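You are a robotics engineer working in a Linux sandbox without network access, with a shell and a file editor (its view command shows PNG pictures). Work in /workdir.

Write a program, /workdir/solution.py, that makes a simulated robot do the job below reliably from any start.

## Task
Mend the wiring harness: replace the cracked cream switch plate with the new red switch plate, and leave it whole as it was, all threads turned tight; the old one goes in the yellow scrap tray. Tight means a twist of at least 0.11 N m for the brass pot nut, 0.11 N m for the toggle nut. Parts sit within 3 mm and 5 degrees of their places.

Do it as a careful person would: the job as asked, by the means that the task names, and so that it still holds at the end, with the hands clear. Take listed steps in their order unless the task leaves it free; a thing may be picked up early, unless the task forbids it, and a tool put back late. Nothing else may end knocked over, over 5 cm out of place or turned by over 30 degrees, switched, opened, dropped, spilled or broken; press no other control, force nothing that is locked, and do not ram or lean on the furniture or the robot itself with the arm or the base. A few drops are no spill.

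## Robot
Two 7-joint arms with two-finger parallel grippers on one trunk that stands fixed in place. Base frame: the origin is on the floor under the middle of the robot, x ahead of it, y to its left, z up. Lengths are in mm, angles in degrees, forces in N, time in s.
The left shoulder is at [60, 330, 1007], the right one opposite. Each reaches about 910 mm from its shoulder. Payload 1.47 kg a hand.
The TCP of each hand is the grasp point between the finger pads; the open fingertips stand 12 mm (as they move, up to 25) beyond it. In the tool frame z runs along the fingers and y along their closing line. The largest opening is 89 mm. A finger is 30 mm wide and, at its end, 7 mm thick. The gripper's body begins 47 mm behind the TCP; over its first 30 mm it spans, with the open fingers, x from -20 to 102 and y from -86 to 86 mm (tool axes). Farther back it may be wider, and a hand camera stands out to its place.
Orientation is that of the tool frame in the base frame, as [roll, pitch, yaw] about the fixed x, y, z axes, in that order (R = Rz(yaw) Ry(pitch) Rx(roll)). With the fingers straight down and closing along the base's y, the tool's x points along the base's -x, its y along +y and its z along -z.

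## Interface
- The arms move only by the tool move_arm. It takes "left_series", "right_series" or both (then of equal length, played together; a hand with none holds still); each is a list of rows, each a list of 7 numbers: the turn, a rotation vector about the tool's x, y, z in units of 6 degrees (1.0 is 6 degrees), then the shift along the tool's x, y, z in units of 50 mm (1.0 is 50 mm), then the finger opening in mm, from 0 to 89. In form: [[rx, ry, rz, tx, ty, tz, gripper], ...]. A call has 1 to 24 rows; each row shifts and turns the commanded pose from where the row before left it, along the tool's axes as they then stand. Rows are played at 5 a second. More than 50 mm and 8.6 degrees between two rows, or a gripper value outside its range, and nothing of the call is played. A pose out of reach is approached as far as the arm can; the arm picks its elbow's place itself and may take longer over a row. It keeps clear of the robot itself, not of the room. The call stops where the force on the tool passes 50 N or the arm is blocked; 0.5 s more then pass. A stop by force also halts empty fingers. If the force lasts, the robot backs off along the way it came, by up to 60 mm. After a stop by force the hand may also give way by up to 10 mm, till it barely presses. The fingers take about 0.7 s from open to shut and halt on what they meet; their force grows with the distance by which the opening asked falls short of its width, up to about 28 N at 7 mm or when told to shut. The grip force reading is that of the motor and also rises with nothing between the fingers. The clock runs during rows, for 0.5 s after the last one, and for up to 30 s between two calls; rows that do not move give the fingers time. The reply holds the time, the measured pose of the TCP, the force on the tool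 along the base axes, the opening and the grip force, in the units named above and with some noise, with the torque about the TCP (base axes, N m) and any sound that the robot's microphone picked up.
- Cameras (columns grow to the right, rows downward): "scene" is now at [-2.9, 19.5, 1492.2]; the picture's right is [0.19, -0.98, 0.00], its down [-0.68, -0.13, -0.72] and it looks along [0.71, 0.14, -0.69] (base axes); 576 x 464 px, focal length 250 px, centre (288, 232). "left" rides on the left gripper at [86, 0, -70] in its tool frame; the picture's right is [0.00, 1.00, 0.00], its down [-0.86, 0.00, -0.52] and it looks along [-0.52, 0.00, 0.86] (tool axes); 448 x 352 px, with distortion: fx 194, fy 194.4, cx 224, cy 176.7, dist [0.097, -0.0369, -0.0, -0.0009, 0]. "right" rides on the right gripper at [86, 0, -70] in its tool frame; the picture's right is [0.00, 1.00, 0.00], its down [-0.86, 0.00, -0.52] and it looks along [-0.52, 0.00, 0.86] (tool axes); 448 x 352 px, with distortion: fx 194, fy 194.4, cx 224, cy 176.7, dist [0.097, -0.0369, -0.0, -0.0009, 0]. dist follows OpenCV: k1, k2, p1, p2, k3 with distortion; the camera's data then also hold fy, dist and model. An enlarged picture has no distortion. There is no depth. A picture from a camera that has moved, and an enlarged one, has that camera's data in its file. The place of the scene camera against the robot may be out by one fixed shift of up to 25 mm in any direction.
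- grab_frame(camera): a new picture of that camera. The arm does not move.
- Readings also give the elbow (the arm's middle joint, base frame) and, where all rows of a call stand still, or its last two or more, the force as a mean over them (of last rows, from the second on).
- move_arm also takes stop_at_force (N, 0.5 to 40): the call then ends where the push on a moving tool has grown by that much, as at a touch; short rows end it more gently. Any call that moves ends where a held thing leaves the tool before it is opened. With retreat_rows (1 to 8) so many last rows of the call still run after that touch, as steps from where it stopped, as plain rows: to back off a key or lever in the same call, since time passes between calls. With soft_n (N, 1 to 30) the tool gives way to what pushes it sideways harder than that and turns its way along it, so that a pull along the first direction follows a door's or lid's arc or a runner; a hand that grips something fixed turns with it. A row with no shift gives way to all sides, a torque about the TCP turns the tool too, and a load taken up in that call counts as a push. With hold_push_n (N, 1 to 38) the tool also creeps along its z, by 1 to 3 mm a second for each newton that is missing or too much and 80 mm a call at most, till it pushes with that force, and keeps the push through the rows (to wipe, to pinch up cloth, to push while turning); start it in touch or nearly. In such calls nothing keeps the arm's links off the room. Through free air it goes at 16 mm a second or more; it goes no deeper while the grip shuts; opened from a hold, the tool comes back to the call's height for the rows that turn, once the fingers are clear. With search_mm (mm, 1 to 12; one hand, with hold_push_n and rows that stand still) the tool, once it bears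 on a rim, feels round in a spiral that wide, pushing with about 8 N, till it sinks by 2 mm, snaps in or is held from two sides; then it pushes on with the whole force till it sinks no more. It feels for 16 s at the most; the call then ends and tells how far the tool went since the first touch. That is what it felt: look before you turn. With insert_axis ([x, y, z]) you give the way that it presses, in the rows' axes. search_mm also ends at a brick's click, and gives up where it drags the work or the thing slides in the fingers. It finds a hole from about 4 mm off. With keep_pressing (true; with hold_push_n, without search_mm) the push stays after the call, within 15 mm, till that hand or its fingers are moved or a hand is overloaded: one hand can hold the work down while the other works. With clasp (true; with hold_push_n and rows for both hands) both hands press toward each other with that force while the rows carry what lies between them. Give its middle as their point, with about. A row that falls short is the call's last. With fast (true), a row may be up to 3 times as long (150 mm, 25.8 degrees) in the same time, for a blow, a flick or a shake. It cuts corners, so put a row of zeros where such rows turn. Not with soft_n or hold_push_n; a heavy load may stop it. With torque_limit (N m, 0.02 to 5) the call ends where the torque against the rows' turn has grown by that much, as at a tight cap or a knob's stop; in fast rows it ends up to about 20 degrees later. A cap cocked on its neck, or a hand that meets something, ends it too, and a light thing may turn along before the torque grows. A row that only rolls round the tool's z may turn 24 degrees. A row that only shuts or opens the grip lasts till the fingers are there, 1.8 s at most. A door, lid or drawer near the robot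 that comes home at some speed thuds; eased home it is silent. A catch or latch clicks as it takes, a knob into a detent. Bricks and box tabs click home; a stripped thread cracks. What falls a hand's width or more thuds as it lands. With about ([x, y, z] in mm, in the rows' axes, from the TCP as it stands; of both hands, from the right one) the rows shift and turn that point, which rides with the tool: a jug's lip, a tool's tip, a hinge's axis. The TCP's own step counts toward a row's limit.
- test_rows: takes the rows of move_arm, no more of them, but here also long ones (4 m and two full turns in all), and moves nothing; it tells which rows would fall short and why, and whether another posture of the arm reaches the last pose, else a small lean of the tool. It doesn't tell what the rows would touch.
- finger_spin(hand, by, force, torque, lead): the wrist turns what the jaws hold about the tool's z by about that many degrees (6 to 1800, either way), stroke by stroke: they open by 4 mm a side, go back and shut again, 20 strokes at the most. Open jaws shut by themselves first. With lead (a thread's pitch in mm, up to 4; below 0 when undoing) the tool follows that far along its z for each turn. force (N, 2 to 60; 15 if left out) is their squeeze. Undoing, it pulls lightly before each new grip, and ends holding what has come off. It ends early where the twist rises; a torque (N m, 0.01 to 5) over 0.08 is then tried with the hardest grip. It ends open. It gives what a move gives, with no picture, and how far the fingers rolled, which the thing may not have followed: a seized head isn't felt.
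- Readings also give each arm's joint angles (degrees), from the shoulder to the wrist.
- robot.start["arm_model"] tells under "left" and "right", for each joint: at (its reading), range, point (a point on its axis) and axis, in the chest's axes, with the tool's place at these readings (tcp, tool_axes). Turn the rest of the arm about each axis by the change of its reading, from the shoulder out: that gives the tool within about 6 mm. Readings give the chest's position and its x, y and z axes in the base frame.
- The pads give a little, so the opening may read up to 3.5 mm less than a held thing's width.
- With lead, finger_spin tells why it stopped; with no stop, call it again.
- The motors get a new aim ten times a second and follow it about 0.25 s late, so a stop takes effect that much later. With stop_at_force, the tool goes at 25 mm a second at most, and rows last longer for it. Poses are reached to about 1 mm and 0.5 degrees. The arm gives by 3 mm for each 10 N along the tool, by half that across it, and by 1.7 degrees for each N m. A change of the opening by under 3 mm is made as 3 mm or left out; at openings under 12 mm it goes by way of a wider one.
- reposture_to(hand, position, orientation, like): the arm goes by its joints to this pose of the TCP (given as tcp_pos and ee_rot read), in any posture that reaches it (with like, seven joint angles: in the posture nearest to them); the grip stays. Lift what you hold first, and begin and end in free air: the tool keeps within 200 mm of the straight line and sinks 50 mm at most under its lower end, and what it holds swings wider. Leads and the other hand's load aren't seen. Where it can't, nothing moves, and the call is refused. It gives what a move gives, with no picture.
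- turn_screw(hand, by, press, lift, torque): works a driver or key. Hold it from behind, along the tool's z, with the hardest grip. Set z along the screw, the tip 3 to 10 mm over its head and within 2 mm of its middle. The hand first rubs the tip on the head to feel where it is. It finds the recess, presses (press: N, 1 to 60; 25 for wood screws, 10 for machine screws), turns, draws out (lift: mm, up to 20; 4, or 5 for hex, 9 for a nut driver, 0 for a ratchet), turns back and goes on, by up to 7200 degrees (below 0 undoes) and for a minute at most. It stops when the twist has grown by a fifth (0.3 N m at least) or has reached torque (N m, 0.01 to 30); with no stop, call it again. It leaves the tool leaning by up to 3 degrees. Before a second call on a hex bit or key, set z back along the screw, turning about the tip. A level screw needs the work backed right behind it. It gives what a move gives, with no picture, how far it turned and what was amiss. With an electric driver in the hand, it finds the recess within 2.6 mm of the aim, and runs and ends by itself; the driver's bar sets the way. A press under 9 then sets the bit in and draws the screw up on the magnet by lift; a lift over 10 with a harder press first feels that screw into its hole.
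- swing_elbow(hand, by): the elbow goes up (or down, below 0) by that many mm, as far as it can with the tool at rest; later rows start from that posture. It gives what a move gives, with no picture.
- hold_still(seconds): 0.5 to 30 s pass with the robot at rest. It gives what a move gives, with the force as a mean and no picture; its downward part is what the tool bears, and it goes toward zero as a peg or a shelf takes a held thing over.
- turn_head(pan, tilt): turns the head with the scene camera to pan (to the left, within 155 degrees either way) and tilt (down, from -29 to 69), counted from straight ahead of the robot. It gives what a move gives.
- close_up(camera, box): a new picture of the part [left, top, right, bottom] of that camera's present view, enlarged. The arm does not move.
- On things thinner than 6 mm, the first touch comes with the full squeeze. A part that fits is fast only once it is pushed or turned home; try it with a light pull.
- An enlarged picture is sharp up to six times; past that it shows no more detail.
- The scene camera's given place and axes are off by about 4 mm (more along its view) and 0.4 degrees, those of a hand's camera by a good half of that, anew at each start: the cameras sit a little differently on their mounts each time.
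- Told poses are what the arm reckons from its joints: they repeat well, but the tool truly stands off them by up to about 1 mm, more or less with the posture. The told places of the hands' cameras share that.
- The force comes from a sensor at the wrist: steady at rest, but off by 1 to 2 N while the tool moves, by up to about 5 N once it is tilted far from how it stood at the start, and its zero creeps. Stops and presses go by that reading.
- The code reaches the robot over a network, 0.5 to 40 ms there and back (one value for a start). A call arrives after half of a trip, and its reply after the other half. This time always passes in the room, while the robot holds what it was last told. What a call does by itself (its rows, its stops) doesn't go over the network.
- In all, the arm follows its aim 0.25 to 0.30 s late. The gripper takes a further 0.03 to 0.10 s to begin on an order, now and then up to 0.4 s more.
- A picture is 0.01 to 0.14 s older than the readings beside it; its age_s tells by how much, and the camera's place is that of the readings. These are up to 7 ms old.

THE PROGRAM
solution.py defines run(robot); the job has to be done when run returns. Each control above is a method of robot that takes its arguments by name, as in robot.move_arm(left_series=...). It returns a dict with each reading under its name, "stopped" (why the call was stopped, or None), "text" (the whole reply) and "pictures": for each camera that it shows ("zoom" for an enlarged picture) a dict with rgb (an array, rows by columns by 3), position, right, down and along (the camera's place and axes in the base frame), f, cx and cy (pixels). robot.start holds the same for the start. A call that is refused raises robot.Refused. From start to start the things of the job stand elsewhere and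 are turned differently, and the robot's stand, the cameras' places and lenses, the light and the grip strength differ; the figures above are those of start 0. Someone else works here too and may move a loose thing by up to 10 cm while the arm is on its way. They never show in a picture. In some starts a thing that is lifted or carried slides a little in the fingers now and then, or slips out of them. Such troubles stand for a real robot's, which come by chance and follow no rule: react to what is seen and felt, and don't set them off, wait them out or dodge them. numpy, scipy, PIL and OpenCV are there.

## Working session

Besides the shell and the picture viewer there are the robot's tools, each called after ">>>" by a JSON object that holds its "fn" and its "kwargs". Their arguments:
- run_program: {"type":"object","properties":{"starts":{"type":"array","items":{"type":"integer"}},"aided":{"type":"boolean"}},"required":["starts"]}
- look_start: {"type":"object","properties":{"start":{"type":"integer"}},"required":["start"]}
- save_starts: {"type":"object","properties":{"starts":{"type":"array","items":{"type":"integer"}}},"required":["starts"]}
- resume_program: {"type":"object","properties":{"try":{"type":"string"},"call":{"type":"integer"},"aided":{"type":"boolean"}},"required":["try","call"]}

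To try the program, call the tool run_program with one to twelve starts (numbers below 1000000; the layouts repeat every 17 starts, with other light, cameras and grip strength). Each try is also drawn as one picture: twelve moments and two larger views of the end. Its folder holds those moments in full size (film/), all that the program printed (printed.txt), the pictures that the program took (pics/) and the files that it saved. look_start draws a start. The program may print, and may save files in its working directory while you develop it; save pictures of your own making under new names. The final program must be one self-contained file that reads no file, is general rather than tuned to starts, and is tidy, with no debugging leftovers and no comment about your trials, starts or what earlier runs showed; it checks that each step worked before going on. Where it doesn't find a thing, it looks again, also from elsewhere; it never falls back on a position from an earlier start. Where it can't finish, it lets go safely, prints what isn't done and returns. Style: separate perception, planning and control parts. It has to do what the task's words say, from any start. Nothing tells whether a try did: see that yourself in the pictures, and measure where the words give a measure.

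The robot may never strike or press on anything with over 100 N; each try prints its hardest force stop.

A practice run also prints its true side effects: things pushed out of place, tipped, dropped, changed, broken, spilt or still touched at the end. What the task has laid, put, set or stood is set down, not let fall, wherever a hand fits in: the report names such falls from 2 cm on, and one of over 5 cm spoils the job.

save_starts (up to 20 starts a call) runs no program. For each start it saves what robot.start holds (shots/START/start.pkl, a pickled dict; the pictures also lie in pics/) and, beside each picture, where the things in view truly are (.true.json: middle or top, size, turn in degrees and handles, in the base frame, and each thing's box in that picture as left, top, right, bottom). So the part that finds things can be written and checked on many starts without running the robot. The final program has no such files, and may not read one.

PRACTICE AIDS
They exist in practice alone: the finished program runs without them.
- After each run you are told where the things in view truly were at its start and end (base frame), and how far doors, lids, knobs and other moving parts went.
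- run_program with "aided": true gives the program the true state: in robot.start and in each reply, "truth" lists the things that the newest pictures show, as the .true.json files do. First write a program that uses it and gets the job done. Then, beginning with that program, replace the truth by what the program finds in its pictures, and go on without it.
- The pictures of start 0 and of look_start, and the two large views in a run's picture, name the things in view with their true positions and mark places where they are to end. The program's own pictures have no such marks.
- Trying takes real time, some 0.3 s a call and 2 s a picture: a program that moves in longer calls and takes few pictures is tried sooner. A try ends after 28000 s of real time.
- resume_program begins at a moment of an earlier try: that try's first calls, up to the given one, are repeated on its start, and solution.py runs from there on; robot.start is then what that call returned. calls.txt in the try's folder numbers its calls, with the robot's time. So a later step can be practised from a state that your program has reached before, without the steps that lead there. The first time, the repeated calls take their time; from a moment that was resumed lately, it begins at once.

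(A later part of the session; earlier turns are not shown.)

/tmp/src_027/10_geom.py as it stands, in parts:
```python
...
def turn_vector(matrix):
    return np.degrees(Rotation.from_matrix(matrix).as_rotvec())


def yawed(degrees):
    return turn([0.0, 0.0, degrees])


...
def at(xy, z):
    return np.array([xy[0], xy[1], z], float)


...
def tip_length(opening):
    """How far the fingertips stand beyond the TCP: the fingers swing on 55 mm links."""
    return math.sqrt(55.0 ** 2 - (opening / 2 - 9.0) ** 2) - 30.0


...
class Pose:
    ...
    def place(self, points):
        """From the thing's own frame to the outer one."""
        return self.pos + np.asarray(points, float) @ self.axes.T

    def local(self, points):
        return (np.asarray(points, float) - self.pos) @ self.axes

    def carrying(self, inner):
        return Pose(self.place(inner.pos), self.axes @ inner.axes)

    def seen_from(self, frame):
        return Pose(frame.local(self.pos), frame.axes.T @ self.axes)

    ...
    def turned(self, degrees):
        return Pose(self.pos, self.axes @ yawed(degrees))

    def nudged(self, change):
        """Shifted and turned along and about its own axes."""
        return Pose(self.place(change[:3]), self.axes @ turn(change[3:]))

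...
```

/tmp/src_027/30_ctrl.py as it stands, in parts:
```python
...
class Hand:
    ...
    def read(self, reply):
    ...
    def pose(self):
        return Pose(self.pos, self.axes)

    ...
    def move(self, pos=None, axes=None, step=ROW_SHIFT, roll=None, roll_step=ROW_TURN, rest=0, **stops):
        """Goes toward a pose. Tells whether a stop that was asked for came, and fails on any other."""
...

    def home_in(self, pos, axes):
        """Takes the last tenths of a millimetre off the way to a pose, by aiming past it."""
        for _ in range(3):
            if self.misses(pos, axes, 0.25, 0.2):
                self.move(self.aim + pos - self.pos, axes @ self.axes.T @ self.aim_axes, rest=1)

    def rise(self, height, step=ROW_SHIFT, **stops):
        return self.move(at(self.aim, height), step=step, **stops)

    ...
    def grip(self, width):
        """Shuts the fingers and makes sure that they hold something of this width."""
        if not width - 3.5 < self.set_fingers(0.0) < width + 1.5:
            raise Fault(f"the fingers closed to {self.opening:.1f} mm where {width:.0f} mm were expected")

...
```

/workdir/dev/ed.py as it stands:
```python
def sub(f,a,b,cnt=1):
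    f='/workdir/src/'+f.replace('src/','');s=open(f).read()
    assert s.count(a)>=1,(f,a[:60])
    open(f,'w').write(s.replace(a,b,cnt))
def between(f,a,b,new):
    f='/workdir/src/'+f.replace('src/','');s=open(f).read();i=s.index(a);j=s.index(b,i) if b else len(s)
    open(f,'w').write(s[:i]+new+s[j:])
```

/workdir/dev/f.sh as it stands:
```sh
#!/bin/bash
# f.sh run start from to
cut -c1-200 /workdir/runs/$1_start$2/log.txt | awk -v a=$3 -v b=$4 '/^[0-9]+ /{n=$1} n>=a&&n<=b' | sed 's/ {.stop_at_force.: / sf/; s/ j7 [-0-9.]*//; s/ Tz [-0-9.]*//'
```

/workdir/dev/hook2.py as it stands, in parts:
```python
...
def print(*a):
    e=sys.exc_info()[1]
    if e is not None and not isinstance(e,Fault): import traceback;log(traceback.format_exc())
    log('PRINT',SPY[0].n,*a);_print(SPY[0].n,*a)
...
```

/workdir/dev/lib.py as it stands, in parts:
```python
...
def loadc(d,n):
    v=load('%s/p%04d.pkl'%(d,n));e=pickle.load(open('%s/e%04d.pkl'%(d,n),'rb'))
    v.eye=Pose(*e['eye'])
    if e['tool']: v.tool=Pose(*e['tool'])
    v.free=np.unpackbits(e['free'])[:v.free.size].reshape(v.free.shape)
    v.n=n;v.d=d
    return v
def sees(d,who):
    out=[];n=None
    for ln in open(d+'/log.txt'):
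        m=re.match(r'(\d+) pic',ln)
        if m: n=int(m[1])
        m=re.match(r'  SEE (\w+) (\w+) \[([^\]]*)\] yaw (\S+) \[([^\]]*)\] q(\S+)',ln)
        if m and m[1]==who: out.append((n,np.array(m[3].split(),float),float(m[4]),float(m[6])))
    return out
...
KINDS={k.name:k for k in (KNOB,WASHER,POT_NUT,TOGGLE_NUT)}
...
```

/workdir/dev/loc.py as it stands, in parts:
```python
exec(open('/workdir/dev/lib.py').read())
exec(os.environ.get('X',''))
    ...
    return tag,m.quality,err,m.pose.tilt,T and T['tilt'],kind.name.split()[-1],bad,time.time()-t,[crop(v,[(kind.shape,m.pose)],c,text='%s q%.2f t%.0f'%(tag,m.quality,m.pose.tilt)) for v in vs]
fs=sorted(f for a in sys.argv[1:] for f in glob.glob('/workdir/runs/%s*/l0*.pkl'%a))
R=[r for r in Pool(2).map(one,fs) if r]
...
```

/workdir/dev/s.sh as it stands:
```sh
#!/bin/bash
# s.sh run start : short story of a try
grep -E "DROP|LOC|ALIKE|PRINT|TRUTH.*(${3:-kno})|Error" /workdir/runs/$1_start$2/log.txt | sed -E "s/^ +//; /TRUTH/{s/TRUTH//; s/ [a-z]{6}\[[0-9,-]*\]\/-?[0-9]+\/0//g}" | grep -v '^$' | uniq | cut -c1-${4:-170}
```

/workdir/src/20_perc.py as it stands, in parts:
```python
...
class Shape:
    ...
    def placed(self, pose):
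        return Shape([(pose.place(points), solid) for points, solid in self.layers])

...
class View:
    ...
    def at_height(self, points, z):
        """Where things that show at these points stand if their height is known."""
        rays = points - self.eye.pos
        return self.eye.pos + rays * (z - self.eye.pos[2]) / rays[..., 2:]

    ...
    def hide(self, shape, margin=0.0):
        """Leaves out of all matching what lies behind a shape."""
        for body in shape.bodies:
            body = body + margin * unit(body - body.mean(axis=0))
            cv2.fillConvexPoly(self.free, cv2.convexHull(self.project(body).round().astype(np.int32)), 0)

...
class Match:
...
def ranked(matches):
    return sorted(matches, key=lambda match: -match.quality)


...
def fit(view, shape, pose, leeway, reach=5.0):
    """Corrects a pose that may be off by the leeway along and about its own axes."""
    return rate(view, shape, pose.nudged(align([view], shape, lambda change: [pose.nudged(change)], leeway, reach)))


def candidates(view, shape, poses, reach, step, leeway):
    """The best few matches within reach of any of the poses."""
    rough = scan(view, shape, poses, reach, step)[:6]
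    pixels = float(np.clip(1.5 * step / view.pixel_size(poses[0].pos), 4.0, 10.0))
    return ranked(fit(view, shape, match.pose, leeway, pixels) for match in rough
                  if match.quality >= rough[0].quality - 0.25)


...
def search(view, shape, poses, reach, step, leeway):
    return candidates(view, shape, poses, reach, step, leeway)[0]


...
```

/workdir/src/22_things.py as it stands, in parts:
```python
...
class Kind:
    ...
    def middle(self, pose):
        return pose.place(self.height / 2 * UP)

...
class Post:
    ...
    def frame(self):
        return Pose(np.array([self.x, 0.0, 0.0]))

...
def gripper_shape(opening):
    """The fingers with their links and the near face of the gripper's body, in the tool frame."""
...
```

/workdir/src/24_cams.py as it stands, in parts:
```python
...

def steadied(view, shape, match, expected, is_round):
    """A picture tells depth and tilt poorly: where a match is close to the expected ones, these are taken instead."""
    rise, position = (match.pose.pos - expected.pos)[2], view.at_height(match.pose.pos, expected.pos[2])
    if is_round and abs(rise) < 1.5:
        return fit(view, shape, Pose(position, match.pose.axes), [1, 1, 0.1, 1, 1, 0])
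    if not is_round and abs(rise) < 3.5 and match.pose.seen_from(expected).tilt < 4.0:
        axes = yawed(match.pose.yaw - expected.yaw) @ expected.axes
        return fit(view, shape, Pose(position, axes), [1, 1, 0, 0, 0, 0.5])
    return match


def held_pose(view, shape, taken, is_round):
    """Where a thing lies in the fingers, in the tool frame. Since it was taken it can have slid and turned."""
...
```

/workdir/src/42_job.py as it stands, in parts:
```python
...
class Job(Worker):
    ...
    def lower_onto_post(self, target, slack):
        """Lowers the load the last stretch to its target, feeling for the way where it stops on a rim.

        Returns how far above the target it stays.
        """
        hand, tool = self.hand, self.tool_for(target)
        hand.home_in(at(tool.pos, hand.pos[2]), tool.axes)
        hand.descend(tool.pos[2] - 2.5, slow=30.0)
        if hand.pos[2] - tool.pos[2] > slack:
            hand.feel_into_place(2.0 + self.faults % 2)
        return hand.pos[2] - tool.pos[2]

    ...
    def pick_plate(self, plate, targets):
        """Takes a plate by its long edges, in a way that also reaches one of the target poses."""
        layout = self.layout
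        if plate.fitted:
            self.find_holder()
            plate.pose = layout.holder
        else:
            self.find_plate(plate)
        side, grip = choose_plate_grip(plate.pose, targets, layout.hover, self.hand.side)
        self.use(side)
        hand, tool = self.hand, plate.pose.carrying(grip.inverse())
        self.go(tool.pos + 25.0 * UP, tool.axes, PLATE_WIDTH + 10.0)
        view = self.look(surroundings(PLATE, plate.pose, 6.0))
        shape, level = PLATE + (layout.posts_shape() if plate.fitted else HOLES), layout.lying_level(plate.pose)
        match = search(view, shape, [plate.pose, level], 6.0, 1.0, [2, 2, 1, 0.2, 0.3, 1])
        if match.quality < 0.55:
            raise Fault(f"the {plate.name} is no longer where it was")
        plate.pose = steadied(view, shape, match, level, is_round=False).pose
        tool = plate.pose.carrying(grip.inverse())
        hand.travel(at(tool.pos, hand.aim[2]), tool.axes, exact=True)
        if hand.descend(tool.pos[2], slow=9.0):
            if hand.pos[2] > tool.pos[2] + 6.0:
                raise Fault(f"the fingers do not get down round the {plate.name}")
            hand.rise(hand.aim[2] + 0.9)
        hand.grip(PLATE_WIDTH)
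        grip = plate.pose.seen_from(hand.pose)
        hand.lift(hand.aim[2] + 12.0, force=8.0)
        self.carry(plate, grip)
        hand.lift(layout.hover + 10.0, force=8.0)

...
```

>>> {"fn": "run_program", "kwargs": {"starts": [26,28,29,30], "aided": true}}

```text
start 26: the program ran to its end; ended at 1205 s after 785 calls; force stops 0; side effects: none; picture: runs/029_start26/film.png
truly, at the start (base frame, mm): new red switch plate middle [726.0, -8.0, 916.0], turned -94.0 degrees; black dress washer middle [640.0, -10.0, 946.0], turned -90.0 degrees; black dress washer middle [640.0, -64.0, 946.0], turned -90.0 degrees; brass pot nut middle [640.0, -10.0, 951.0], turned -90.0 degrees; dome knob middle [640.0, -10.0, 964.0], turned -90.0 degrees; dome knob middle [640.0, -64.0, 964.0], turned -90.0 degrees; toggle nut middle [640.0, 46.0, 947.0], turned -90.0 degrees; cracked cream switch plate middle [640.0, -10.0, 943.0], turned -90.0 degrees; scrap top [683.0, 174.0, 904.0], turned -84.0 degrees; harness holder middle [640.0, -10.0, 935.0], turned -90.0 degrees; yellow scrap tray middle [683.0, 174.0, 912.0], turned -84.0 degrees; peg board middle [702.0, -188.0, 910.0], turned -90.0 degrees
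truly, at the end (base frame, mm): new red switch plate middle [640.0, -10.0, 943.0], turned -90.0 degrees; black dress washer middle [640.0, -10.0, 946.0], turned -93.0 degrees; brass pot nut middle [640.0, -10.0, 951.0], turned -83.0 degrees; dome knob middle [640.0, -10.0, 964.0], turned -90.0 degrees; dome knob middle [640.0, -64.0, 964.0], turned -90.0 degrees; toggle nut middle [640.0, 46.0, 947.0], turned -178.0 degrees; cracked cream switch plate middle [681.0, 173.0, 905.0], turned 6.0 degrees; scrap top [683.0, 174.0, 904.0], turned -84.0 degrees
truly, parts that move: buffing wheel turns from 0 (shut) to 360 (open) degrees: 0 at the start, 0 to 0 on the way, 0 at the end
421 put back a washer: the washer does not go onto its post
534 brass pot nut: tight with 0.19 N m
619 brass pot nut: tight with 0.20 N m
707 toggle nut: tight with 0.23 N m
785 Done.
clock 1204.8

start 28: the program ran to its end; ended at 1138 s after 732 calls; force stops 0; side effects: none; picture: runs/029_start28/film.png
truly, at the start (base frame, mm): new red switch plate middle [703.0, -54.0, 916.0], turned -78.0 degrees; black dress washer middle [590.0, -60.0, 946.0], turned -90.0 degrees; black dress washer middle [590.0, -114.0, 946.0], turned -90.0 degrees; dome knob middle [590.0, -60.0, 964.0], turned -90.0 degrees; dome knob middle [590.0, -114.0, 964.0], turned -90.0 degrees; toggle nut middle [590.0, -4.0, 947.0], turned -90.0 degrees; cracked cream switch plate middle [590.0, -60.0, 943.0], turned -90.0 degrees; scrap top [682.0, 133.0, 904.0], turned -86.0 degrees; harness holder middle [590.0, -60.0, 935.0], turned -90.0 degrees; peg board middle [652.0, -238.0, 910.0], turned -90.0 degrees
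truly, at the end (base frame, mm): new red switch plate middle [588.0, -62.0, 943.0], turned -91.0 degrees; black dress washer middle [588.0, -63.0, 946.0], turned -91.0 degrees; black dress washer middle [587.0, -117.0, 946.0], turned -91.0 degrees; brass pot nut middle [588.0, -63.0, 951.0], turned -85.0 degrees; dome knob middle [588.0, -63.0, 964.0], turned -90.0 degrees; dome knob middle [587.0, -117.0, 964.0], turned -90.0 degrees; toggle nut middle [588.0, -7.0, 947.0], turned -87.0 degrees; cracked cream switch plate middle [681.0, 132.0, 905.0], turned -176.0 degrees; scrap top [682.0, 133.0, 904.0], turned -86.0 degrees
truly, parts that move: buffing wheel turns from 0 (shut) to 360 (open) degrees: 0 at the start, 0 to 0 on the way, 0 at the end; cleaner lid turns from 0 (shut) to 105 (open) degrees: -0 at the start, -0 to -0 on the way, -0 at the end
492 brass pot nut: tight with 0.19 N m
575 brass pot nut: tight with 0.19 N m
657 toggle nut: tight with 0.21 N m
732 Done.
clock 1137.6

start 29: the program ran to its end; ended at 1173 s after 766 calls; force stops 0; side effects: none; picture: runs/029_start29/film.png
truly, at the start (base frame, mm): new red switch plate middle [652.0, -17.0, 916.0], turned -77.0 degrees; black dress washer middle [540.0, -10.0, 946.0], turned -90.0 degrees; black dress washer middle [540.0, -64.0, 946.0], turned -90.0 degrees; brass pot nut middle [540.0, -10.0, 951.0], turned -90.0 degrees; dome knob middle [540.0, -10.0, 964.0], turned -90.0 degrees; brass pot nut middle [540.0, -64.0, 951.0], turned -90.0 degrees; dome knob middle [540.0, -64.0, 964.0], turned -90.0 degrees; toggle nut middle [540.0, 46.0, 947.0], turned -90.0 degrees; cracked cream switch plate middle [540.0, -10.0, 943.0], turned -90.0 degrees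; scrap top [624.0, 157.0, 904.0], turned -91.0 degrees; harness holder middle [540.0, -10.0, 935.0], turned -90.0 degrees; peg board middle [602.0, -188.0, 910.0], turned -90.0 degrees; yellow scrap tray middle [624.0, 157.0, 912.0], turned -91.0 degrees; plate rest middle [677.0, -12.0, 907.0], turned -77.0 degrees
truly, at the end (base frame, mm): new red switch plate middle [541.0, -10.0, 943.0], turned -91.0 degrees; black dress washer middle [541.0, -10.0, 946.0], turned -102.0 degrees; black dress washer middle [540.0, -63.0, 946.0], turned -91.0 degrees; brass pot nut middle [540.0, -10.0, 951.0], turned -100.0 degrees; dome knob middle [540.0, -10.0, 964.0], turned -90.0 degrees; brass pot nut middle [540.0, -64.0, 951.0], turned -88.0 degrees; dome knob middle [540.0, -64.0, 964.0], turned -90.0 degrees; toggle nut middle [541.0, 46.0, 947.0], turned -85.0 degrees; cracked cream switch plate middle [624.0, 157.0, 905.0], turned -1.0 degrees; scrap top [624.0, 157.0, 904.0], turned -91.0 degrees
516 brass pot nut: tight with 0.17 N m
601 brass pot nut: tight with 0.21 N m
689 toggle nut: tight with 0.21 N m
766 Done.
clock 1173.3

start 30: the program ran to its end; ended at 1163 s after 752 calls; force stops 0; side effects: none; picture: runs/029_start30/film.png
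truly, at the start (base frame, mm): new red switch plate middle [554.0, -119.0, 916.0], turned -80.0 degrees; black dress washer middle [440.0, -110.0, 946.0], turned -90.0 degrees; black dress washer middle [440.0, -164.0, 946.0], turned -90.0 degrees; dome knob middle [440.0, -110.0, 964.0], turned -90.0 degrees; dome knob middle [440.0, -164.0, 964.0], turned -90.0 degrees; toggle nut middle [440.0, -54.0, 947.0], turned -90.0 degrees; cracked cream switch plate middle [440.0, -110.0, 943.0], turned -90.0 degrees; scrap top [505.0, 73.0, 904.0], turned -93.0 degrees; yellow scrap tray middle [505.0, 73.0, 912.0], turned -93.0 degrees; harness holder middle [440.0, -110.0, 935.0], turned -90.0 degrees; peg board middle [502.0, -288.0, 910.0], turned -90.0 degrees; plate rest middle [579.0, -114.0, 907.0], turned -80.0 degrees
truly, at the end (base frame, mm): new red switch plate middle [439.0, -108.0, 943.0], turned -91.0 degrees; black dress washer middle [440.0, -108.0, 946.0], turned -91.0 degrees; black dress washer middle [439.0, -162.0, 946.0], turned -99.0 degrees; brass pot nut middle [439.0, -108.0, 951.0], turned -87.0 degrees; dome knob middle [439.0, -108.0, 964.0], turned -90.0 degrees; dome knob middle [439.0, -162.0, 964.0], turned -90.0 degrees; toggle nut middle [440.0, -52.0, 947.0], turned -88.0 degrees; cracked cream switch plate middle [505.0, 75.0, 905.0], turned -3.0 degrees; scrap top [505.0, 73.0, 904.0], turned -93.0 degrees; peg board middle [502.0, -288.0, 910.0], turned -90.0 degrees; harness holder middle [439.0, -108.0, 935.0], turned -90.0 degrees
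truly, parts that move: buffer power key slides from 0 (shut) to 2 (open) mm: -0 at the start, -0 to -0 on the way, -0 at the end; cleaner start key slides from 0 (shut) to 2 (open) mm: -0 at the start, -0 to -0 on the way, -0 at the end; cleaner lid turns from 0 (shut) to 105 (open) degrees: -0 at the start, -0 to -0 on the way, -0 at the end; buffing wheel turns from 0 (shut) to 360 (open) degrees: 0 at the start, 0 to 0 on the way, 0 at the end
498 brass pot nut: tight with 0.20 N m
519 put back a brass pot nut: the brass pot nut does not pass over its post
588 brass pot nut: tight with 0.22 N m
675 toggle nut: tight with 0.25 N m
752 Done.
clock 1163.3
```

```bash
cd /workdir; dev/f.sh 029 26 405 432 | cut -c1-170; echo; dev/f.sh 029 30 508 532| cut -c1-170; for s in 26 28 29 30; do dev/s.sh 029 $s xxx | grep -v PRINT; done
```

```text
405 r1  t657 [708.9, -420.9, 924.9] [-180.0, 0.1, 89.9] F [-0.2, -0.5, 0.5] op 34.7 0.0
406 r1  t658 [709.0, -420.9, 925.0] [-180.0, 0.1, 89.9] F [-0.1, -0.3, 0.7] op 26.1 27.9
     TRUTH drewas[708,-422,904]/-91/4
407 r6 sf8.0} t659 [708.2, -421.1, 936.8] [-180.0, 0.1, 89.9] F [-0.3, -0.4, 0.6] op 26.1 28.2
     TRUTH drewas[708,-422,916]/-91/4
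408 r4 sf8.0} t661 [709.0, -420.9, 954.7] [-179.9, 0.1, 89.9] F [-0.2, -0.4, 0.7] op 26.1 27.9
     TRUTH drewas[708,-422,933]/-91/4
409 r3  t662 [708.7, -420.8, 985.2] [-179.9, 0.1, 89.9] F [0.1, -0.5, 0.4] op 26.1 28.1
     TRUTH drewas[708,-422,964]/-91/4
410 r2  t663 [708.5, -420.7, 1006.4] [-180.0, 0.1, 89.9] F [0.1, -0.5, 0.4] op 26.1 28.0
     TRUTH drewas[708,-422,985]/-91/4
411 r12  t666 [641.0, -18.7, 1005.9] [-179.9, 0.0, 89.9] F [0.0, -0.1, 0.4] op 26.1 28.2
     TRUTH drewas[641,-20,985]/-91/4
412 pic right
  SEE look held_pose [-1.77  0.2  24.91] yaw 179.9 [-4.05 -0.72  0.04] q0.94
  SEE sight_post search [640.79  -8.39 943.74] yaw 89.9 [ 0.  0. -0.] q0.90
413 r2  t667 [639.3, -7.6, 1007.1] [176.0, -0.7, 89.9] F [-0.2, -0.1, 0.4] op 26.1 27.8
     TRUTH drewas[641,-9,986]/-91/1
414 r reposture_to  t668 [639.3, -7.7, 1007.0] [176.1, -0.7, 89.9] F [0.1, -0.2, 0.3] op 26.1 28.6
415 r9 sf3.0} t670 [638.6, -6.5, 980.9] [176.1, -0.7, 89.9] F [-0.3, -0.3, 0.6] op 26.1 28.0
     TRUTH drewas[640,-8,960]/-91/1
416 r2  t672 [638.6, -6.5, 981.0] [176.1, -0.7, 89.9] F [-0.2, -0.4, 0.6] op 26.1 27.9
417 r2  t672 [639.6, -7.5, 981.2] [175.6, -0.7, 89.9] F [-0.2, 0.0, 0.5] op 26.1 28.0
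     TRUTH drewas[641,-9,960]/-91/1
418 r2  t673 [638.6, -6.5, 979.7] [176.1, -0.7, 89.9] F [-0.2, -0.2, 0.5] op 26.1 27.8
     TRUTH drewas[640,-8,958]/-91/1
419 r15 sf2.0} t675 [638.8, -6.4, 977.4] [176.1, -0.7, 89.9] F [-0.3, -0.6, 1.1] op 26.1 27.7
     >> stopped in row 6 (right hand): touch
     TRUTH drewas[640,-8,956]/-91/1
420 r3 {'hold_push_n': 4.0, 'search_mm': 2.0} t680 [636.7, -9.9, 977.3] [175.5, -1.4, 89.3] F [0.3, 0.3, 1.4] op 26.1 27.5
     >> the right tool went since the first touch: [-2.2, -3.4, -0.1]
     >> stopped in row 3 (right hand): it sank and bears again, or is held from two sides
     TRUTH drewas[638,-11,956]/-92/1
421 r reposture_to  t680 [636.9, -9.8, 977.4] [176.0, -0.8, 89.8] F [0.5, 0.2, 1.1] op 26.1 28.5
     TRUTH drewas[638,-11,956]/-91/1
PRINT 421 put back a washer: the washer does not go onto its post
422 r3  t682 [636.8, -9.9, 1006.9] [176.1, -0.8, 89.8] F [-0.1, -0.4, 0.4] op 26.1 27.7
     TRUTH drewas[638,-11,986]/-91/1
423 r2  t683 [637.0, -10.0, 1006.7] [176.0, -0.8, 89.8] F [-0.2, -0.7, 0.8] op 26.1 28.4
     TRUTH drewas[639,-11,985]/-91/1
424 r2  t684 [640.8, -18.3, 1006.5] [179.9, 0.2, 89.9] F [-0.1, -0.4, 0.6] op 26.1 27.5
     TRUTH drewas[641,-20,985]/-91/4
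425 pic right
  SEE look held_pose [-1.79  0.19 24.93] yaw -179.6 [-4.07 -0.94 -0.4 ] q0.93
  SEE sight_post search [640.67  -9.04 943.74] yaw 89.9 [ 0.  0. -0.] q0.88
426 r2  t685 [638.5, -7.8, 1006.5] [176.1, -1.1, 90.3] F [-0.4, -0.5, 0.6] op 26.1 28.0
     TRUTH drewas[640,-9,985]/-91/1
427 r reposture_to  t686 [638.8, -8.0, 1006.6] [176.1, -1.1, 90.3] F [-0.1, -0.3, 0.8] op 26.1 27.8
428 r9 sf3.0} t688 [638.9, -7.5, 980.7] [176.1, -1.1, 90.3] F [-0.2, -0.1, 0.6] op 26.1 27.9
     TRUTH drewas[640,-9,959]/-91/1
429 r2  t689 [638.7, -7.4, 980.4] [175.6, -0.6, 90.3] F [-0.1, -0.3, 0.7] op 26.1 27.9
     TRUTH drewas[640,-9,959]/-91/0
430 r2  t690 [638.9, -7.5, 980.4] [176.1, -1.1, 90.3] F [-0.2, -0.3, 0.5] op 26.1 28.0
     TRUTH drewas[640,-9,959]/-91/1
431 r2  t691 [638.8, -7.5, 980.5] [176.1, -1.1, 90.3] F [-0.2, -0.1, 0.6] op 26.1 27.8
432 r16 sf2.0} t693 [638.5, -7.6, 977.4] [176.1, -1.0, 90.3] F [-0.4, -0.4, 1.1] op 26.1 28.0
     >> stopped in row 6 (right hand): touch
     TRUTH drewas[640,-9,956]/-91/1

508 r7 sf2.0} t803 [473.4, -464.1, 925.1] [180.0, 0.1, 89.4] F [1.0, 0.0, 1.3] op 25.1 0.1
     >> stopped in row 5 (right hand): touch
509 r1  t804 [473.2, -464.0, 926.2] [180.0, 0.1, 89.4] F [1.1, 0.2, 0.7] op 25.1 0.1
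510 r1  t805 [473.2, -464.0, 926.2] [180.0, 0.1, 89.4] F [1.3, 0.0, 0.4] op 15.6 27.7
     TRUTH potnut[473,-465,903]/-67/0
511 r6 sf8.0} t807 [473.1, -463.9, 937.7] [180.0, 0.1, 89.4] F [0.9, -0.2, 0.5] op 15.6 27.7
     TRUTH potnut[473,-465,915]/-67/0
512 r4 sf8.0} t808 [473.2, -463.6, 956.1] [180.0, 0.1, 89.4] F [1.1, -0.1, 0.3] op 15.6 27.6
     TRUTH potnut[473,-465,933]/-67/0
513 r3  t809 [472.7, -463.6, 985.4] [180.0, 0.1, 89.4] F [1.1, 0.1, 0.4] op 15.6 27.8
     TRUTH potnut[473,-465,962]/-67/0
514 r2  t810 [472.9, -464.1, 1007.0] [180.0, 0.1, 89.4] F [1.2, 0.0, 0.3] op 15.6 27.8
     TRUTH potnut[473,-465,984]/-67/0
515 r10  t813 [440.4, -116.5, 1007.2] [180.0, -0.1, 89.5] F [1.1, -0.1, 0.5] op 15.6 27.5
     TRUTH potnut[440,-117,984]/-67/0
516 pic right
     TRUTH potnut[439,-162,951]/-92/0
  SEE look held_pose [-4.03  0.91 29.5 ] yaw -180.0 [ 0.27 -0.08 -0.  ] q0.84
  SEE sight_post search [ 439.47 -107.47  944.24] yaw 89.5 [ 0.  0. -0.] q0.87
517 r2  t814 [438.9, -102.9, 1007.1] [180.0, -0.1, 89.4] F [1.0, -0.1, 0.4] op 15.6 27.6
     TRUTH potnut[439,-104,984]/-67/0
518 r reposture_to  t815 [439.0, -103.0, 1007.3] [180.0, -0.1, 89.4] F [1.1, -0.2, 0.6] op 15.6 27.7
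519 r8 sf3.0} t817 [438.4, -103.0, 991.7] [180.0, -0.1, 89.4] F [1.2, -0.1, 1.0] op 15.6 28.0
     >> stopped in row 8 (right hand): touch
     TRUTH potnut[438,-104,969]/-67/0
PRINT 519 put back a brass pot nut: the brass pot nut does not pass over its post
520 r2  t818 [438.7, -104.1, 1007.2] [-179.6, -0.1, 89.4] F [1.1, -0.1, 0.1] op 15.6 28.3
     TRUTH potnut[439,-105,984]/-67/0
521 r2  t819 [438.5, -103.7, 1007.1] [-179.6, -0.1, 89.4] F [1.1, 0.0, 0.0] op 15.6 28.2
     TRUTH potnut[438,-105,984]/-67/0
522 r2  t820 [439.3, -117.8, 1006.9] [179.9, -0.1, 89.5] F [0.9, 0.1, 0.4] op 15.6 27.4
     TRUTH potnut[440,-119,984]/-67/0
523 pic right
     TRUTH potnut[439,-119,984]/-67/0
  SEE look held_pose [-0.95  0.87 25.9 ] yaw -180.0 [ 0.25  0.03 -0.  ] q0.79
  SEE sight_post search [ 439.34 -107.46  944.24] yaw 89.5 [ 0.  0. -0.] q0.86
524 r2  t822 [438.2, -106.5, 1007.2] [-179.6, -0.1, 89.5] F [1.2, 0.0, 0.3] op 15.6 28.2
     TRUTH potnut[438,-107,984]/-67/0
525 r reposture_to  t822 [438.3, -106.6, 1007.4] [-179.6, -0.1, 89.5] F [1.0, 0.0, 0.5] op 15.6 27.9
     TRUTH potnut[438,-108,984]/-67/0
526 r9 sf3.0} t825 [438.3, -106.4, 981.3] [-179.5, -0.1, 89.5] F [0.8, 0.0, 0.3] op 15.6 28.3
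     TRUTH potnut[438,-107,958]/-67/0
527 r2  t826 [438.8, -106.4, 982.4] [179.9, -0.1, 89.5] F [1.1, -0.3, 0.3] op 15.6 28.0
     TRUTH potnut[439,-107,959]/-67/0
528 r2  t827 [438.9, -106.6, 981.1] [-179.6, 0.4, 89.5] F [1.0, -0.1, 0.5] op 15.6 27.8
     TRUTH drewas[439,-108,946]/-90/0 potnut[439,-108,958]/-67/0
529 r2  t828 [438.9, -106.9, 981.1] [-179.6, -0.1, 89.4] F [1.0, -0.2, 0.3] op 15.6 27.9
     TRUTH potnut[439,-108,958]/-67/1
530 r5 sf2.0} t829 [439.4, -107.2, 978.9] [-179.6, -0.1, 89.5] F [1.6, -0.1, 0.6] op 15.6 28.1
     >> stopped in row 4 (right hand): touch
     TRUTH potnut[439,-108,956]/-67/0
531 r1  t830 [437.8, -106.3, 979.6] [-179.6, -0.1, 89.5] F [1.1, -0.3, 0.4] op 25.8 0.1
532 r8  t832 [439.0, -107.4, 979.6] [179.9, 0.0, 143.0] F [0.8, -0.2, 0.5] op 25.8 0.1
```

```bash
cd /workdir; cat > dev/held.py <<'E'
exec(open('/workdir/dev/lib.py').read())
exec(os.environ.get('X',''))
from multiprocessing import Pool
def one(a):
    d,n=a;v=loadc(d,n);v.free=np.pad(np.ones(v.size[::-1]-4,np.uint8),2);v.hide(gripper_shape(v.p['op']).placed(v.tool))
    T=[t for t in v.p['truth'] or [] if 'centre' in t and any(k in t['name'] for k in('knob','nut','washer')) and np.linalg.norm(v.tool.local(t['centre'])-[0,0,22])<16]
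    if not T or v.p['op']>30: return None
    T=T[0];kind=[k for n_,k in KINDS.items() if n_.replace('brass ','') in T['name']][0]
    taken=Pose(np.array([0,0,tip_length(kind.width)+1.0]),np.diag([-1.,1,-1]))
    m=held_pose(v,kind.shape,taken,True)
    tr=v.tool.local(T['centre']);e=kind.middle(m.pose)-tr
    return d[-11:].replace('_start','/').strip('s/'),n,kind.name,tr-kind.middle(taken),e,m.quality,T['tilt']
A=[(d,n) for a in sys.argv[1:] for d in sorted(glob.glob('/workdir/runs/%s*'%a)) for n,p,_,_ in sees(d,'look') if os.path.exists('%s/e%04d.pkl'%(d,n))]
R=[r for r in Pool(2).map(one,A) if r]
for k in KINDS:
    E=np.array([r[4] for r in R if r[2]==k]);print(k,len(E),'median',np.median(E,axis=0),'sd',E.std(axis=0))
for r in R:
    if np.abs(r[4][[0,2]]).max()>1.9 or np.abs(r[3][[0,2]]).max()>2.5: print('%s:%d %s moved%s err%s q%.2f t%d'%r)
E
export OMP_NUM_THREADS=1; time python3 dev/held.py 023 024 025 026 027 029; grep -h -A3 search_mm runs/02[3459]*/log.txt | grep -E "went|stopped" | cut -c8-100 | paste - - | sed 's/the right tool went since the first touch//; s/stopped in row . (right hand)//'
```

```text
knob 46 median [ 0.17  0.13 -0.25] sd [0.79 0.47 0.45]
washer 42 median [-0.62  0.14  0.66] sd [1.11 0.52 0.82]
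brass pot nut 45 median [-0.17  0.15  0.18] sd [1.04 0.44 0.72]
toggle nut 18 median [0.07 0.26 0.03] sd [0.74 0.52 0.56]
023/12:377 washer moved[ 2.03 -1.25 -2.62] err[-1.19  1.    0.35] q0.91 t6
023/12:418 washer moved[ 2.84 -0.58 -1.81] err[-2.64  0.47  1.78] q0.88 t4
024/12:373 washer moved[ 0.4  -1.15 -2.64] err[-0.64  0.82 -0.16] q0.93 t6
024/12:397 washer moved[ 1.31 -1.1  -1.13] err[-2.18  0.85  1.09] q0.89 t1
024/17:437 brass pot nut moved[ 1.03 -0.77 -0.57] err[-2.59 -0.26  2.08] q0.81 t0
024/17:533 brass pot nut moved[ 0.88 -0.85  0.38] err[-2.89  0.15  1.39] q0.80 t0
024/20:397 washer moved[-3.65 -0.85 -0.7 ] err[-0.59  0.52  0.66] q0.90 t2
024/4:361 washer moved[ 0.07 -0.66 -2.16] err[-1.26 -0.07  2.15] q0.89 t4
024/4:385 washer moved[-0.73 -1.18 -2.86] err[0.73 0.32 0.33] q0.89 t6
024/9:403 washer moved[-0.08 -0.8  -2.02] err[-2.03  0.58  2.01] q0.91 t4
024/9:427 washer moved[ 0.36 -0.67 -1.86] err[-2.21  0.35  1.83] q0.93 t4
024/9:542 brass pot nut moved[ 0.26 -0.99 -1.01] err[-2.83  0.73  2.89] q0.77 t1
025/19:394 washer moved[ 1.14 -0.93 -1.03] err[-2.58  0.35  1.01] q0.89 t4
025/21:397 washer moved[-2.53  0.05 -1.9 ] err[ 1.05  0.44 -0.59] q0.93 t176
025/22:377 washer moved[-0.56 -1.07 -1.22] err[-2.1   0.83  1.19] q0.92 t4
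025/9:410 washer moved[-0.16 -0.27 -2.58] err[-0.94 -0.17  0.44] q0.93 t5
025/9:648 toggle nut moved[-7.68  0.54  0.03] err[ 0.37  0.09 -0.04] q0.87 t1
029/26:385 washer moved[-1.58  0.13 -3.07] err[1.49 0.25 0.77] q0.91 t5
029/26:412 washer moved[-2.02 -0.08 -2.8 ] err[1.03 0.46 1.03] q0.94 t4
029/26:452 brass pot nut moved[-3.46  0.41 -1.1 ] err[2.22 0.04 1.1 ] q0.87 t0
029/26:727 knob moved[-2.54 -0.33  0.15] err[ 1.26  0.73 -0.17] q0.79 t0
029/29:411 washer moved[-1.89 -0.45 -2.54] err[0.69 0.43 0.29] q0.92 t4
 : [-1.2, 1.0, -6.9]	 : it sank and bears again, or is held from two sides
 : [-0.9, -1.0, -8.1]	 : it sank and bears again, or is held from two sides
 : [-0.9, -4.4, -3.8]	 : it sank and bears again, or is held from two sides
 : [-1.1, -4.1, -4.5]	 : it sank and bears again, or is held from two sides
 the left tool went since the first touch: [0.0, -2.2, -11.7]	 stopped in row 3 (left hand): it sank and bears again, or is held from two sides
 : [-0.4, -0.2, -6.0]	 : it sank and bears again, or is held from two sides
 : [-2.0, -0.4, -9.2]	 : it sank and bears again, or is held from two sides
 : [-1.7, -0.4, -9.7]	 : it sank and bears again, or is held from two sides
 : [-1.7, 0.4, -9.7]	 : it sank and bears again, or is held from two sides
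 the left tool went since the first touch: [-4.0, 0.9, -0.3]	 stopped in row 3 (left hand): it sank and bears again, or is held from two sides
 the left tool went since the first touch: [-4.1, 0.8, -0.1]	 stopped in row 3 (left hand): it sank and bears again, or is held from two sides
 the left tool went since the first touch: [-2.5, -0.7, -12.4]	 stopped in row 3 (left hand): it sank and bears again, or is held from two sides
 : [-0.4, -0.1, 0.1]	 : it sank and bears again, or is held from two sides
 : [-0.8, 0.3, -9.3]	 : it sank and bears again, or is held from two sides
 : [1.0, 0.8, -8.4]	 : it sank and bears again, or is held from two sides
 : [0.5, 0.1, -7.5]	 : it sank and bears again, or is held from two sides
 : [-0.3, 1.5, -0.4]	 the right tool went since the first touch: [-1.3, -1.9, -0.6]
 : it sank and bears again, or is held from two sides	 : [-0.9, -0.1, -1.3]
 : it sank and bears again, or is held from two sides	 the left tool went since the first touch: [0.4, -0.9, -11.9]
 stopped in row 3 (left hand): it sank and bears again, or is held from two sides	 : [-1.2, -0.5, 0.1]
 : it sank and bears again, or is held from two sides	 : [-1.2, 1.7, -8.3]
 : it sank and bears again, or is held from two sides	 : [-0.1, 0.7, -9.2]
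 : it sank and bears again, or is held from two sides	 : [0.0, -0.1, -8.5]
 : it sank and bears again, or is held from two sides	 : [-0.9, 0.1, -0.3]
 : [-1.3, -0.3, -7.9]	 : it sank and bears again, or is held from two sides
 : [-0.5, -0.3, -6.2]	 : it sank and bears again, or is held from two sides
 : [-0.5, 0.0, -9.2]	 : it sank and bears again, or is held from two sides
 : [-1.8, 1.2, -9.9]	 : it sank and bears again, or is held from two sides
 the left tool went since the first touch: [-1.7, 1.5, -1.8]	 stopped in row 3 (left hand): it sank and bears again, or is held from two sides
 : [0.6, -0.4, 0.0]	 : it sank and bears again, or is held from two sides
 : [-0.1, 1.8, -9.7]	 : it sank and bears again, or is held from two sides
 : [0.1, 0.1, -8.2]	 : it sank and bears again, or is held from two sides
 : [-1.8, 0.7, -11.9]	 : it sank and bears again, or is held from two sides
 : [-0.8, -0.2, -7.6]	 : it sank and bears again, or is held from two sides
 : [-1.3, -1.1, -8.0]	 : it sank and bears again, or is held from two sides
 : [-0.2, -0.1, 0.1]	 : it sank and bears again, or is held from two sides
 : [-0.4, -0.3, 0.1]	 : it sank and bears again, or is held from two sides
 : [-0.7, 1.2, -9.4]	 : it sank and bears again, or is held from two sides
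 : [0.1, 0.6, -8.9]	 : it sank and bears again, or is held from two sides
 : [0.0, 0.7, 0.0]	 : it sank and bears again, or is held from two sides
 : [0.1, 1.0, 0.3]	 the right tool went since the first touch: [-0.9, -0.7, 0.1]
 : it sank and bears again, or is held from two sides	 : [-1.1, 1.8, -9.7]
 : it sank and bears again, or is held from two sides	 : [-0.4, -0.1, 0.1]
 : it sank and bears again, or is held from two sides	 : [-1.5, -0.4, -8.5]
 : it sank and bears again, or is held from two sides	 : [-0.7, 0.0, -6.8]
 : it sank and bears again, or is held from two sides	 : [-0.5, -0.3, 0.1]
 : it sank and bears again, or is held from two sides	 : [-0.4, -0.1, -8.8]
 : it sank and bears again, or is held from two sides	 : [0.7, 0.2, -5.3]
 : it sank and bears again, or is held from two sides	 : [-0.9, -0.1, -7.0]
 : it sank and bears again, or is held from two sides	 : [-0.7, -0.2, -6.4]
 : it sank and bears again, or is held from two sides	 : [-0.7, 1.6, -9.7]
 : it sank and bears again, or is held from two sides	 : [-1.5, 1.2, -9.7]
 : it sank and bears again, or is held from two sides	 : [-0.7, 0.0, -0.3]
 : [0.0, 2.0, -9.8]	 : it sank and bears again, or is held from two sides
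 : [0.5, 0.3, 0.1]	 : it sank and bears again, or is held from two sides
 : [-0.8, -0.4, -11.7]	 : it sank and bears again, or is held from two sides
 : [-1.0, -0.5, 0.0]	 : it sank and bears again, or is held from two sides
 : [-0.3, -0.1, -7.8]	 : it sank and bears again, or is held from two sides
 : [-0.5, -0.4, -0.1]	 : it sank and bears again, or is held from two sides
 : [-0.2, -0.1, -7.5]	 : it sank and bears again, or is held from two sides
 : [-0.4, -1.1, -12.7]	 : it sank and bears again, or is held from two sides
 : [-0.6, -1.2, -0.2]	 the right tool went since the first touch: [-2.2, -3.4, -0.1]
 : it sank and bears again, or is held from two sides	 : [-0.3, -0.6, -7.5]
 : it sank and bears again, or is held from two sides	 : [-0.4, -0.5, 0.1]
 : it sank and bears again, or is held from two sides	 the left tool went since the first touch: [0.0, -0.2, -11.3]
 stopped in row 3 (left hand): it sank and bears again, or is held from two sides	 : [0.2, 2.1, -9.7]
 : it sank and bears again, or is held from two sides	 : [-0.5, 1.7, -9.7]
 : it sank and bears again, or is held from two sides	 the left tool went since the first touch: [0.0, -0.5, 0.0]
 : [-0.5, -1.3, -6.9]	 : it sank and bears again, or is held from two sides
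 : [-0.5, -2.5, -7.2]	 : it sank and bears again, or is held from two sides
 : [-0.1, -0.1, -8.1]	 : it sank and bears again, or is held from two sides
 : [-0.8, -0.9, -9.2]	 : it sank and bears again, or is held from two sides
 : [-1.6, -0.8, -9.6]	 : it sank and bears again, or is held from two sides
 : [0.1, -0.8, -8.4]	 : it sank and bears again, or is held from two sides
 : [1.0, 0.3, -0.2]	 the right tool went since the first touch: [-0.5, -0.2, 0.1]
 : it sank and bears again, or is held from two sides	 : [-0.3, -0.5, 0.1]
 : it sank and bears again, or is held from two sides	
real	1m6.130s
user	1m28.527s
sys	0m2.023s
```

```bash
cd /workdir; export OMP_NUM_THREADS=1; cat > /tmp/x2.py <<'E'
def held_pose(view, shape, taken, is_round):
    start, spin = view.tool.carrying(taken), 0.0 if is_round else 0.7
    starts = [start.nudged([0, 0, z, 0, tilt, 0]) for z in (3, 0, -3, -7) for tilt in (0, -12, 12, -24, 24)]
    unmoved = search(view, shape, [start], 4.0, 0.5, [1, 0.7, 0, 2, 0, spin]).pose
    leeway = [2, 0.7, 2, 2, 6, spin]
    matches = candidates(view, shape, starts, 8.0, 0.7, leeway)+[fit(view, shape, unmoved, leeway, 3.0)]
    match = max(matches,key=lambda m:m.quality-PR*max(0,start.pos[2]-m.pose.pos[2])-PX*np.linalg.norm(start.pos-m.pose.pos))
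    if ST: match = steadied(view, shape, match, start, is_round)
    return Match(match.pose.seen_from(view.tool), match.quality)
E
for x in "PR=0.03;PX=0;ST=1" "PR=0.03;PX=0;ST=0"; do echo $x; X="$x;exec(open('/tmp/x2.py').read())" python3 dev/held.py 023 024 025 026 027 029 | grep -E "median|err\[ ?-?[2-9]|err\[-?1\.9"; done
```

```text
PR=0.03;PX=0;ST=1
knob 46 median [ 0.17  0.13 -0.25] sd [0.79 0.47 0.45]
washer 42 median [-0.62  0.14  0.66] sd [1.11 0.52 0.82]
brass pot nut 45 median [-0.22  0.13  0.12] sd [0.82 0.42 0.49]
toggle nut 18 median [0.07 0.26 0.03] sd [0.74 0.52 0.56]
023/12:418 washer moved[ 2.84 -0.58 -1.81] err[-2.64  0.47  1.78] q0.88 t4
024/12:397 washer moved[ 1.31 -1.1  -1.13] err[-2.18  0.85  1.09] q0.89 t1
024/9:403 washer moved[-0.08 -0.8  -2.02] err[-2.03  0.58  2.01] q0.91 t4
024/9:427 washer moved[ 0.36 -0.67 -1.86] err[-2.21  0.35  1.83] q0.93 t4
025/19:394 washer moved[ 1.14 -0.93 -1.03] err[-2.58  0.35  1.01] q0.89 t4
025/22:377 washer moved[-0.56 -1.07 -1.22] err[-2.1   0.83  1.19] q0.92 t4
029/26:452 brass pot nut moved[-3.46  0.41 -1.1 ] err[2.22 0.04 1.1 ] q0.87 t0
PR=0.03;PX=0;ST=0
knob 46 median [ 0.26  0.12 -0.34] sd [0.69 0.47 0.43]
washer 42 median [0.   0.13 0.04] sd [0.82 0.51 0.52]
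brass pot nut 45 median [ 0.09  0.17 -0.23] sd [0.82 0.42 0.68]
toggle nut 18 median [ 0.25  0.25 -0.32] sd [0.77 0.52 0.44]
029/26:452 brass pot nut moved[-3.46  0.41 -1.1 ] err[2.27 0.02 1.05] q0.87 t0
```

```bash
cd /workdir; python3 - <<'E'
exec(open('dev/ed.py').read())
between('24_cams.py','def steadied(',None,'''def steadied(view, shape, match, expected):
    """A picture tells a plate's depth and tilt poorly: if they are close to the expected ones, these are taken."""
    if abs(match.pose.pos[2] - expected.pos[2]) > 3.5 or match.pose.seen_from(expected).tilt > 4.0:
        return match
    axes = yawed(match.pose.yaw - expected.yaw) @ expected.axes
    return fit(view, shape, Pose(view.at_height(match.pose.pos, expected.pos[2]), axes), [1, 1, 0, 0, 0, 0.5])


def held_pose(view, shape, taken, is_round):
    """Where a thing lies in the fingers, in the tool frame. Since it was taken it can have slid and turned.

    A bevel makes a round part look smaller and so lower than it is: low matches have to be clearly better.
    """
    start, spin = view.tool.carrying(taken), 0.0 if is_round else 0.7
    starts = [start.nudged([0, 0, z, 0, tilt, 0]) for z in (3, 0, -3, -7) for tilt in (0, -12, 12, -24, 24)]
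    unmoved = search(view, shape, [start], 4.0, 0.5, [1, 0.7, 0, 2, 0, spin]).pose
    leeway = [2, 0.7, 2, 2, 6, spin]
    matches = candidates(view, shape, starts, 8.0, 0.7, leeway) + [fit(view, shape, unmoved, leeway, 3.0)]
    if is_round:
        match = max(matches, key=lambda match: match.quality - 0.03 * max(start.pos[2] - match.pose.pos[2], 0.0))
    else:
        match = steadied(view, shape, ranked(matches)[0], start)
    return Match(match.pose.seen_from(view.tool), match.quality)
''')
sub('42_job.py','steadied(view, shape, match, level, is_round=False)','steadied(view, shape, match, level)')
between('30_ctrl.py','    def home_in(','    def rise(','''    def home_in(self, tool, point):
        """Takes the last tenths of a millimetre off a held point's way to where a pose puts it, by aiming past."""
        for _ in range(4):
            shift, spin = at(tool.place(point) - self.pose.place(point), 0.0), turn_vector(tool.axes @ self.axes.T)[2]
            if np.linalg.norm(shift) > 0.25 or abs(spin) > 0.2:
                self.move(self.aim + 0.8 * shift, yawed(spin) @ self.aim_axes, rest=1)

''')
sub('42_job.py','hand.home_in(at(tool.pos, hand.pos[2]), tool.axes)','hand.home_in(tool, self.grip.pos)')
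E
dev/build.sh; cat runs/029_start26/log.txt | grep -c .
```

```text
1228
```

```bash
cd /workdir; for f in $(grep -l "left the tool" runs/02[0-59]*/log.txt runs/01*/log.txt 2>/dev/null); do echo "== $f"; grep -B7 -A2 "left the tool" $f | grep -v "^  SEE\|STEP" | cut -c1-150 | sed 's/ {.stop_at_force.: / sf/; s/ j7 [-0-9.]*//; s/ Tz [-0-9.]*//; s/ F \[[^]]*\]//; s/\] \[[^]]*\]/]/' | tail -8; done 2>&1 | head -90
```

```text
== runs/023_start12/log.txt
459 r3  t695 [645.2, -334.4, 986.6] op 15.5 28.0
     TRUTH potnut[645,-332,964]/-68/1
460 r2  t696 [645.0, -334.4, 1006.8] op 15.5 28.0
     TRUTH potnut[645,-332,984]/-68/1
461 r8  t697 [597.1, -212.8, 1006.9] op 0.0 20.2
     >> stopped in row 4 (right hand): the held thing left the tool
     TRUTH potnut[622,-272,902]/-67/0
PRINT 461 put back a brass pot nut: it slipped out of the fingers
== runs/025_start17/log.txt
23 r6 sf8.0} t38 [589.8, -64.9, 1000.2] op 18.9 28.0
     TRUTH domkno[590,-64,982]/-90/0
24 r2 sf8.0} t40 [590.0, -64.8, 1006.8] op 18.9 27.6
     TRUTH domkno[590,-64,989]/-90/0
25 r8  t42 [597.7, -323.0, 1007.2] op 0.0 23.2
     >> stopped in row 8 (right hand): the held thing left the tool
     TRUTH domkno[657,-336,909]/-100/90
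PRINT 25 take off a knob: it slipped out of the fingers
== runs/025_start18/log.txt
391 r2  t604 [437.0, -9.8, 1007.4] op 25.2 28.4
     TRUTH drewas[437,-11,984]/-107/1
392 r reposture_to  t605 [438.3, -11.4, 1007.2] op 25.2 27.9
     TRUTH drewas[438,-12,984]/-107/1
393 r9 sf3.0} t606 [437.4, -10.4, 991.5] op 0.0 20.2
     >> stopped in row 6 (right hand): the held thing left the tool
     TRUTH drewas[361,-4,902]/-94/0
PRINT 393 put back a washer: it slipped out of the fingers
== runs/025_start21/log.txt
442 r4 sf8.0} t679 [602.3, -375.8, 955.8] op 15.6 27.5
     TRUTH potnut[602,-376,933]/-67/0
443 r3  t680 [602.3, -375.8, 985.6] op 15.6 27.9
     TRUTH potnut[602,-376,962]/-67/0
444 r2  t681 [602.2, -375.8, 1006.8] op 0.0 23.1
     >> stopped in row 2 (right hand): the held thing left the tool
     TRUTH potnut[604,-376,902]/-67/0
PRINT 444 put back a brass pot nut: it slipped out of the fingers
== runs/025_start23/log.txt
45 r2 sf8.0} t67 [640.1, -60.7, 1006.8] op 18.8 27.9
     TRUTH domkno[640,-60,989]/-90/0
46 r10  t70 [694.6, -375.3, 1006.9] op 18.8 27.5
     TRUTH domkno[695,-375,989]/-90/0
47 r12 sf5.0} t72 [694.7, -375.6, 969.3] op 0.0 21.8
     >> stopped in row 9 (right hand): the held thing left the tool
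     TRUTH domkno[749,-352,909]/-61/89
PRINT 47 take off a knob: it slipped out of the fingers
== runs/016_start12/log.txt
                ~^^^^^^^^^^^^
  File "solution.py", line 288, in run
    a.move(at(P,1003),rest=1)
    ~~~~~~^^^^^^^^^^^^^^^^^^^
  File "solution.py", line 161, in move
    raise Fault(f"the {self.side} arm was stopped: {self.stopped}")
<run_path>.Fault: the right arm was stopped: stopped in row 6 (right hand): the held thing left the tool; the commanded pose is now the measured one
```

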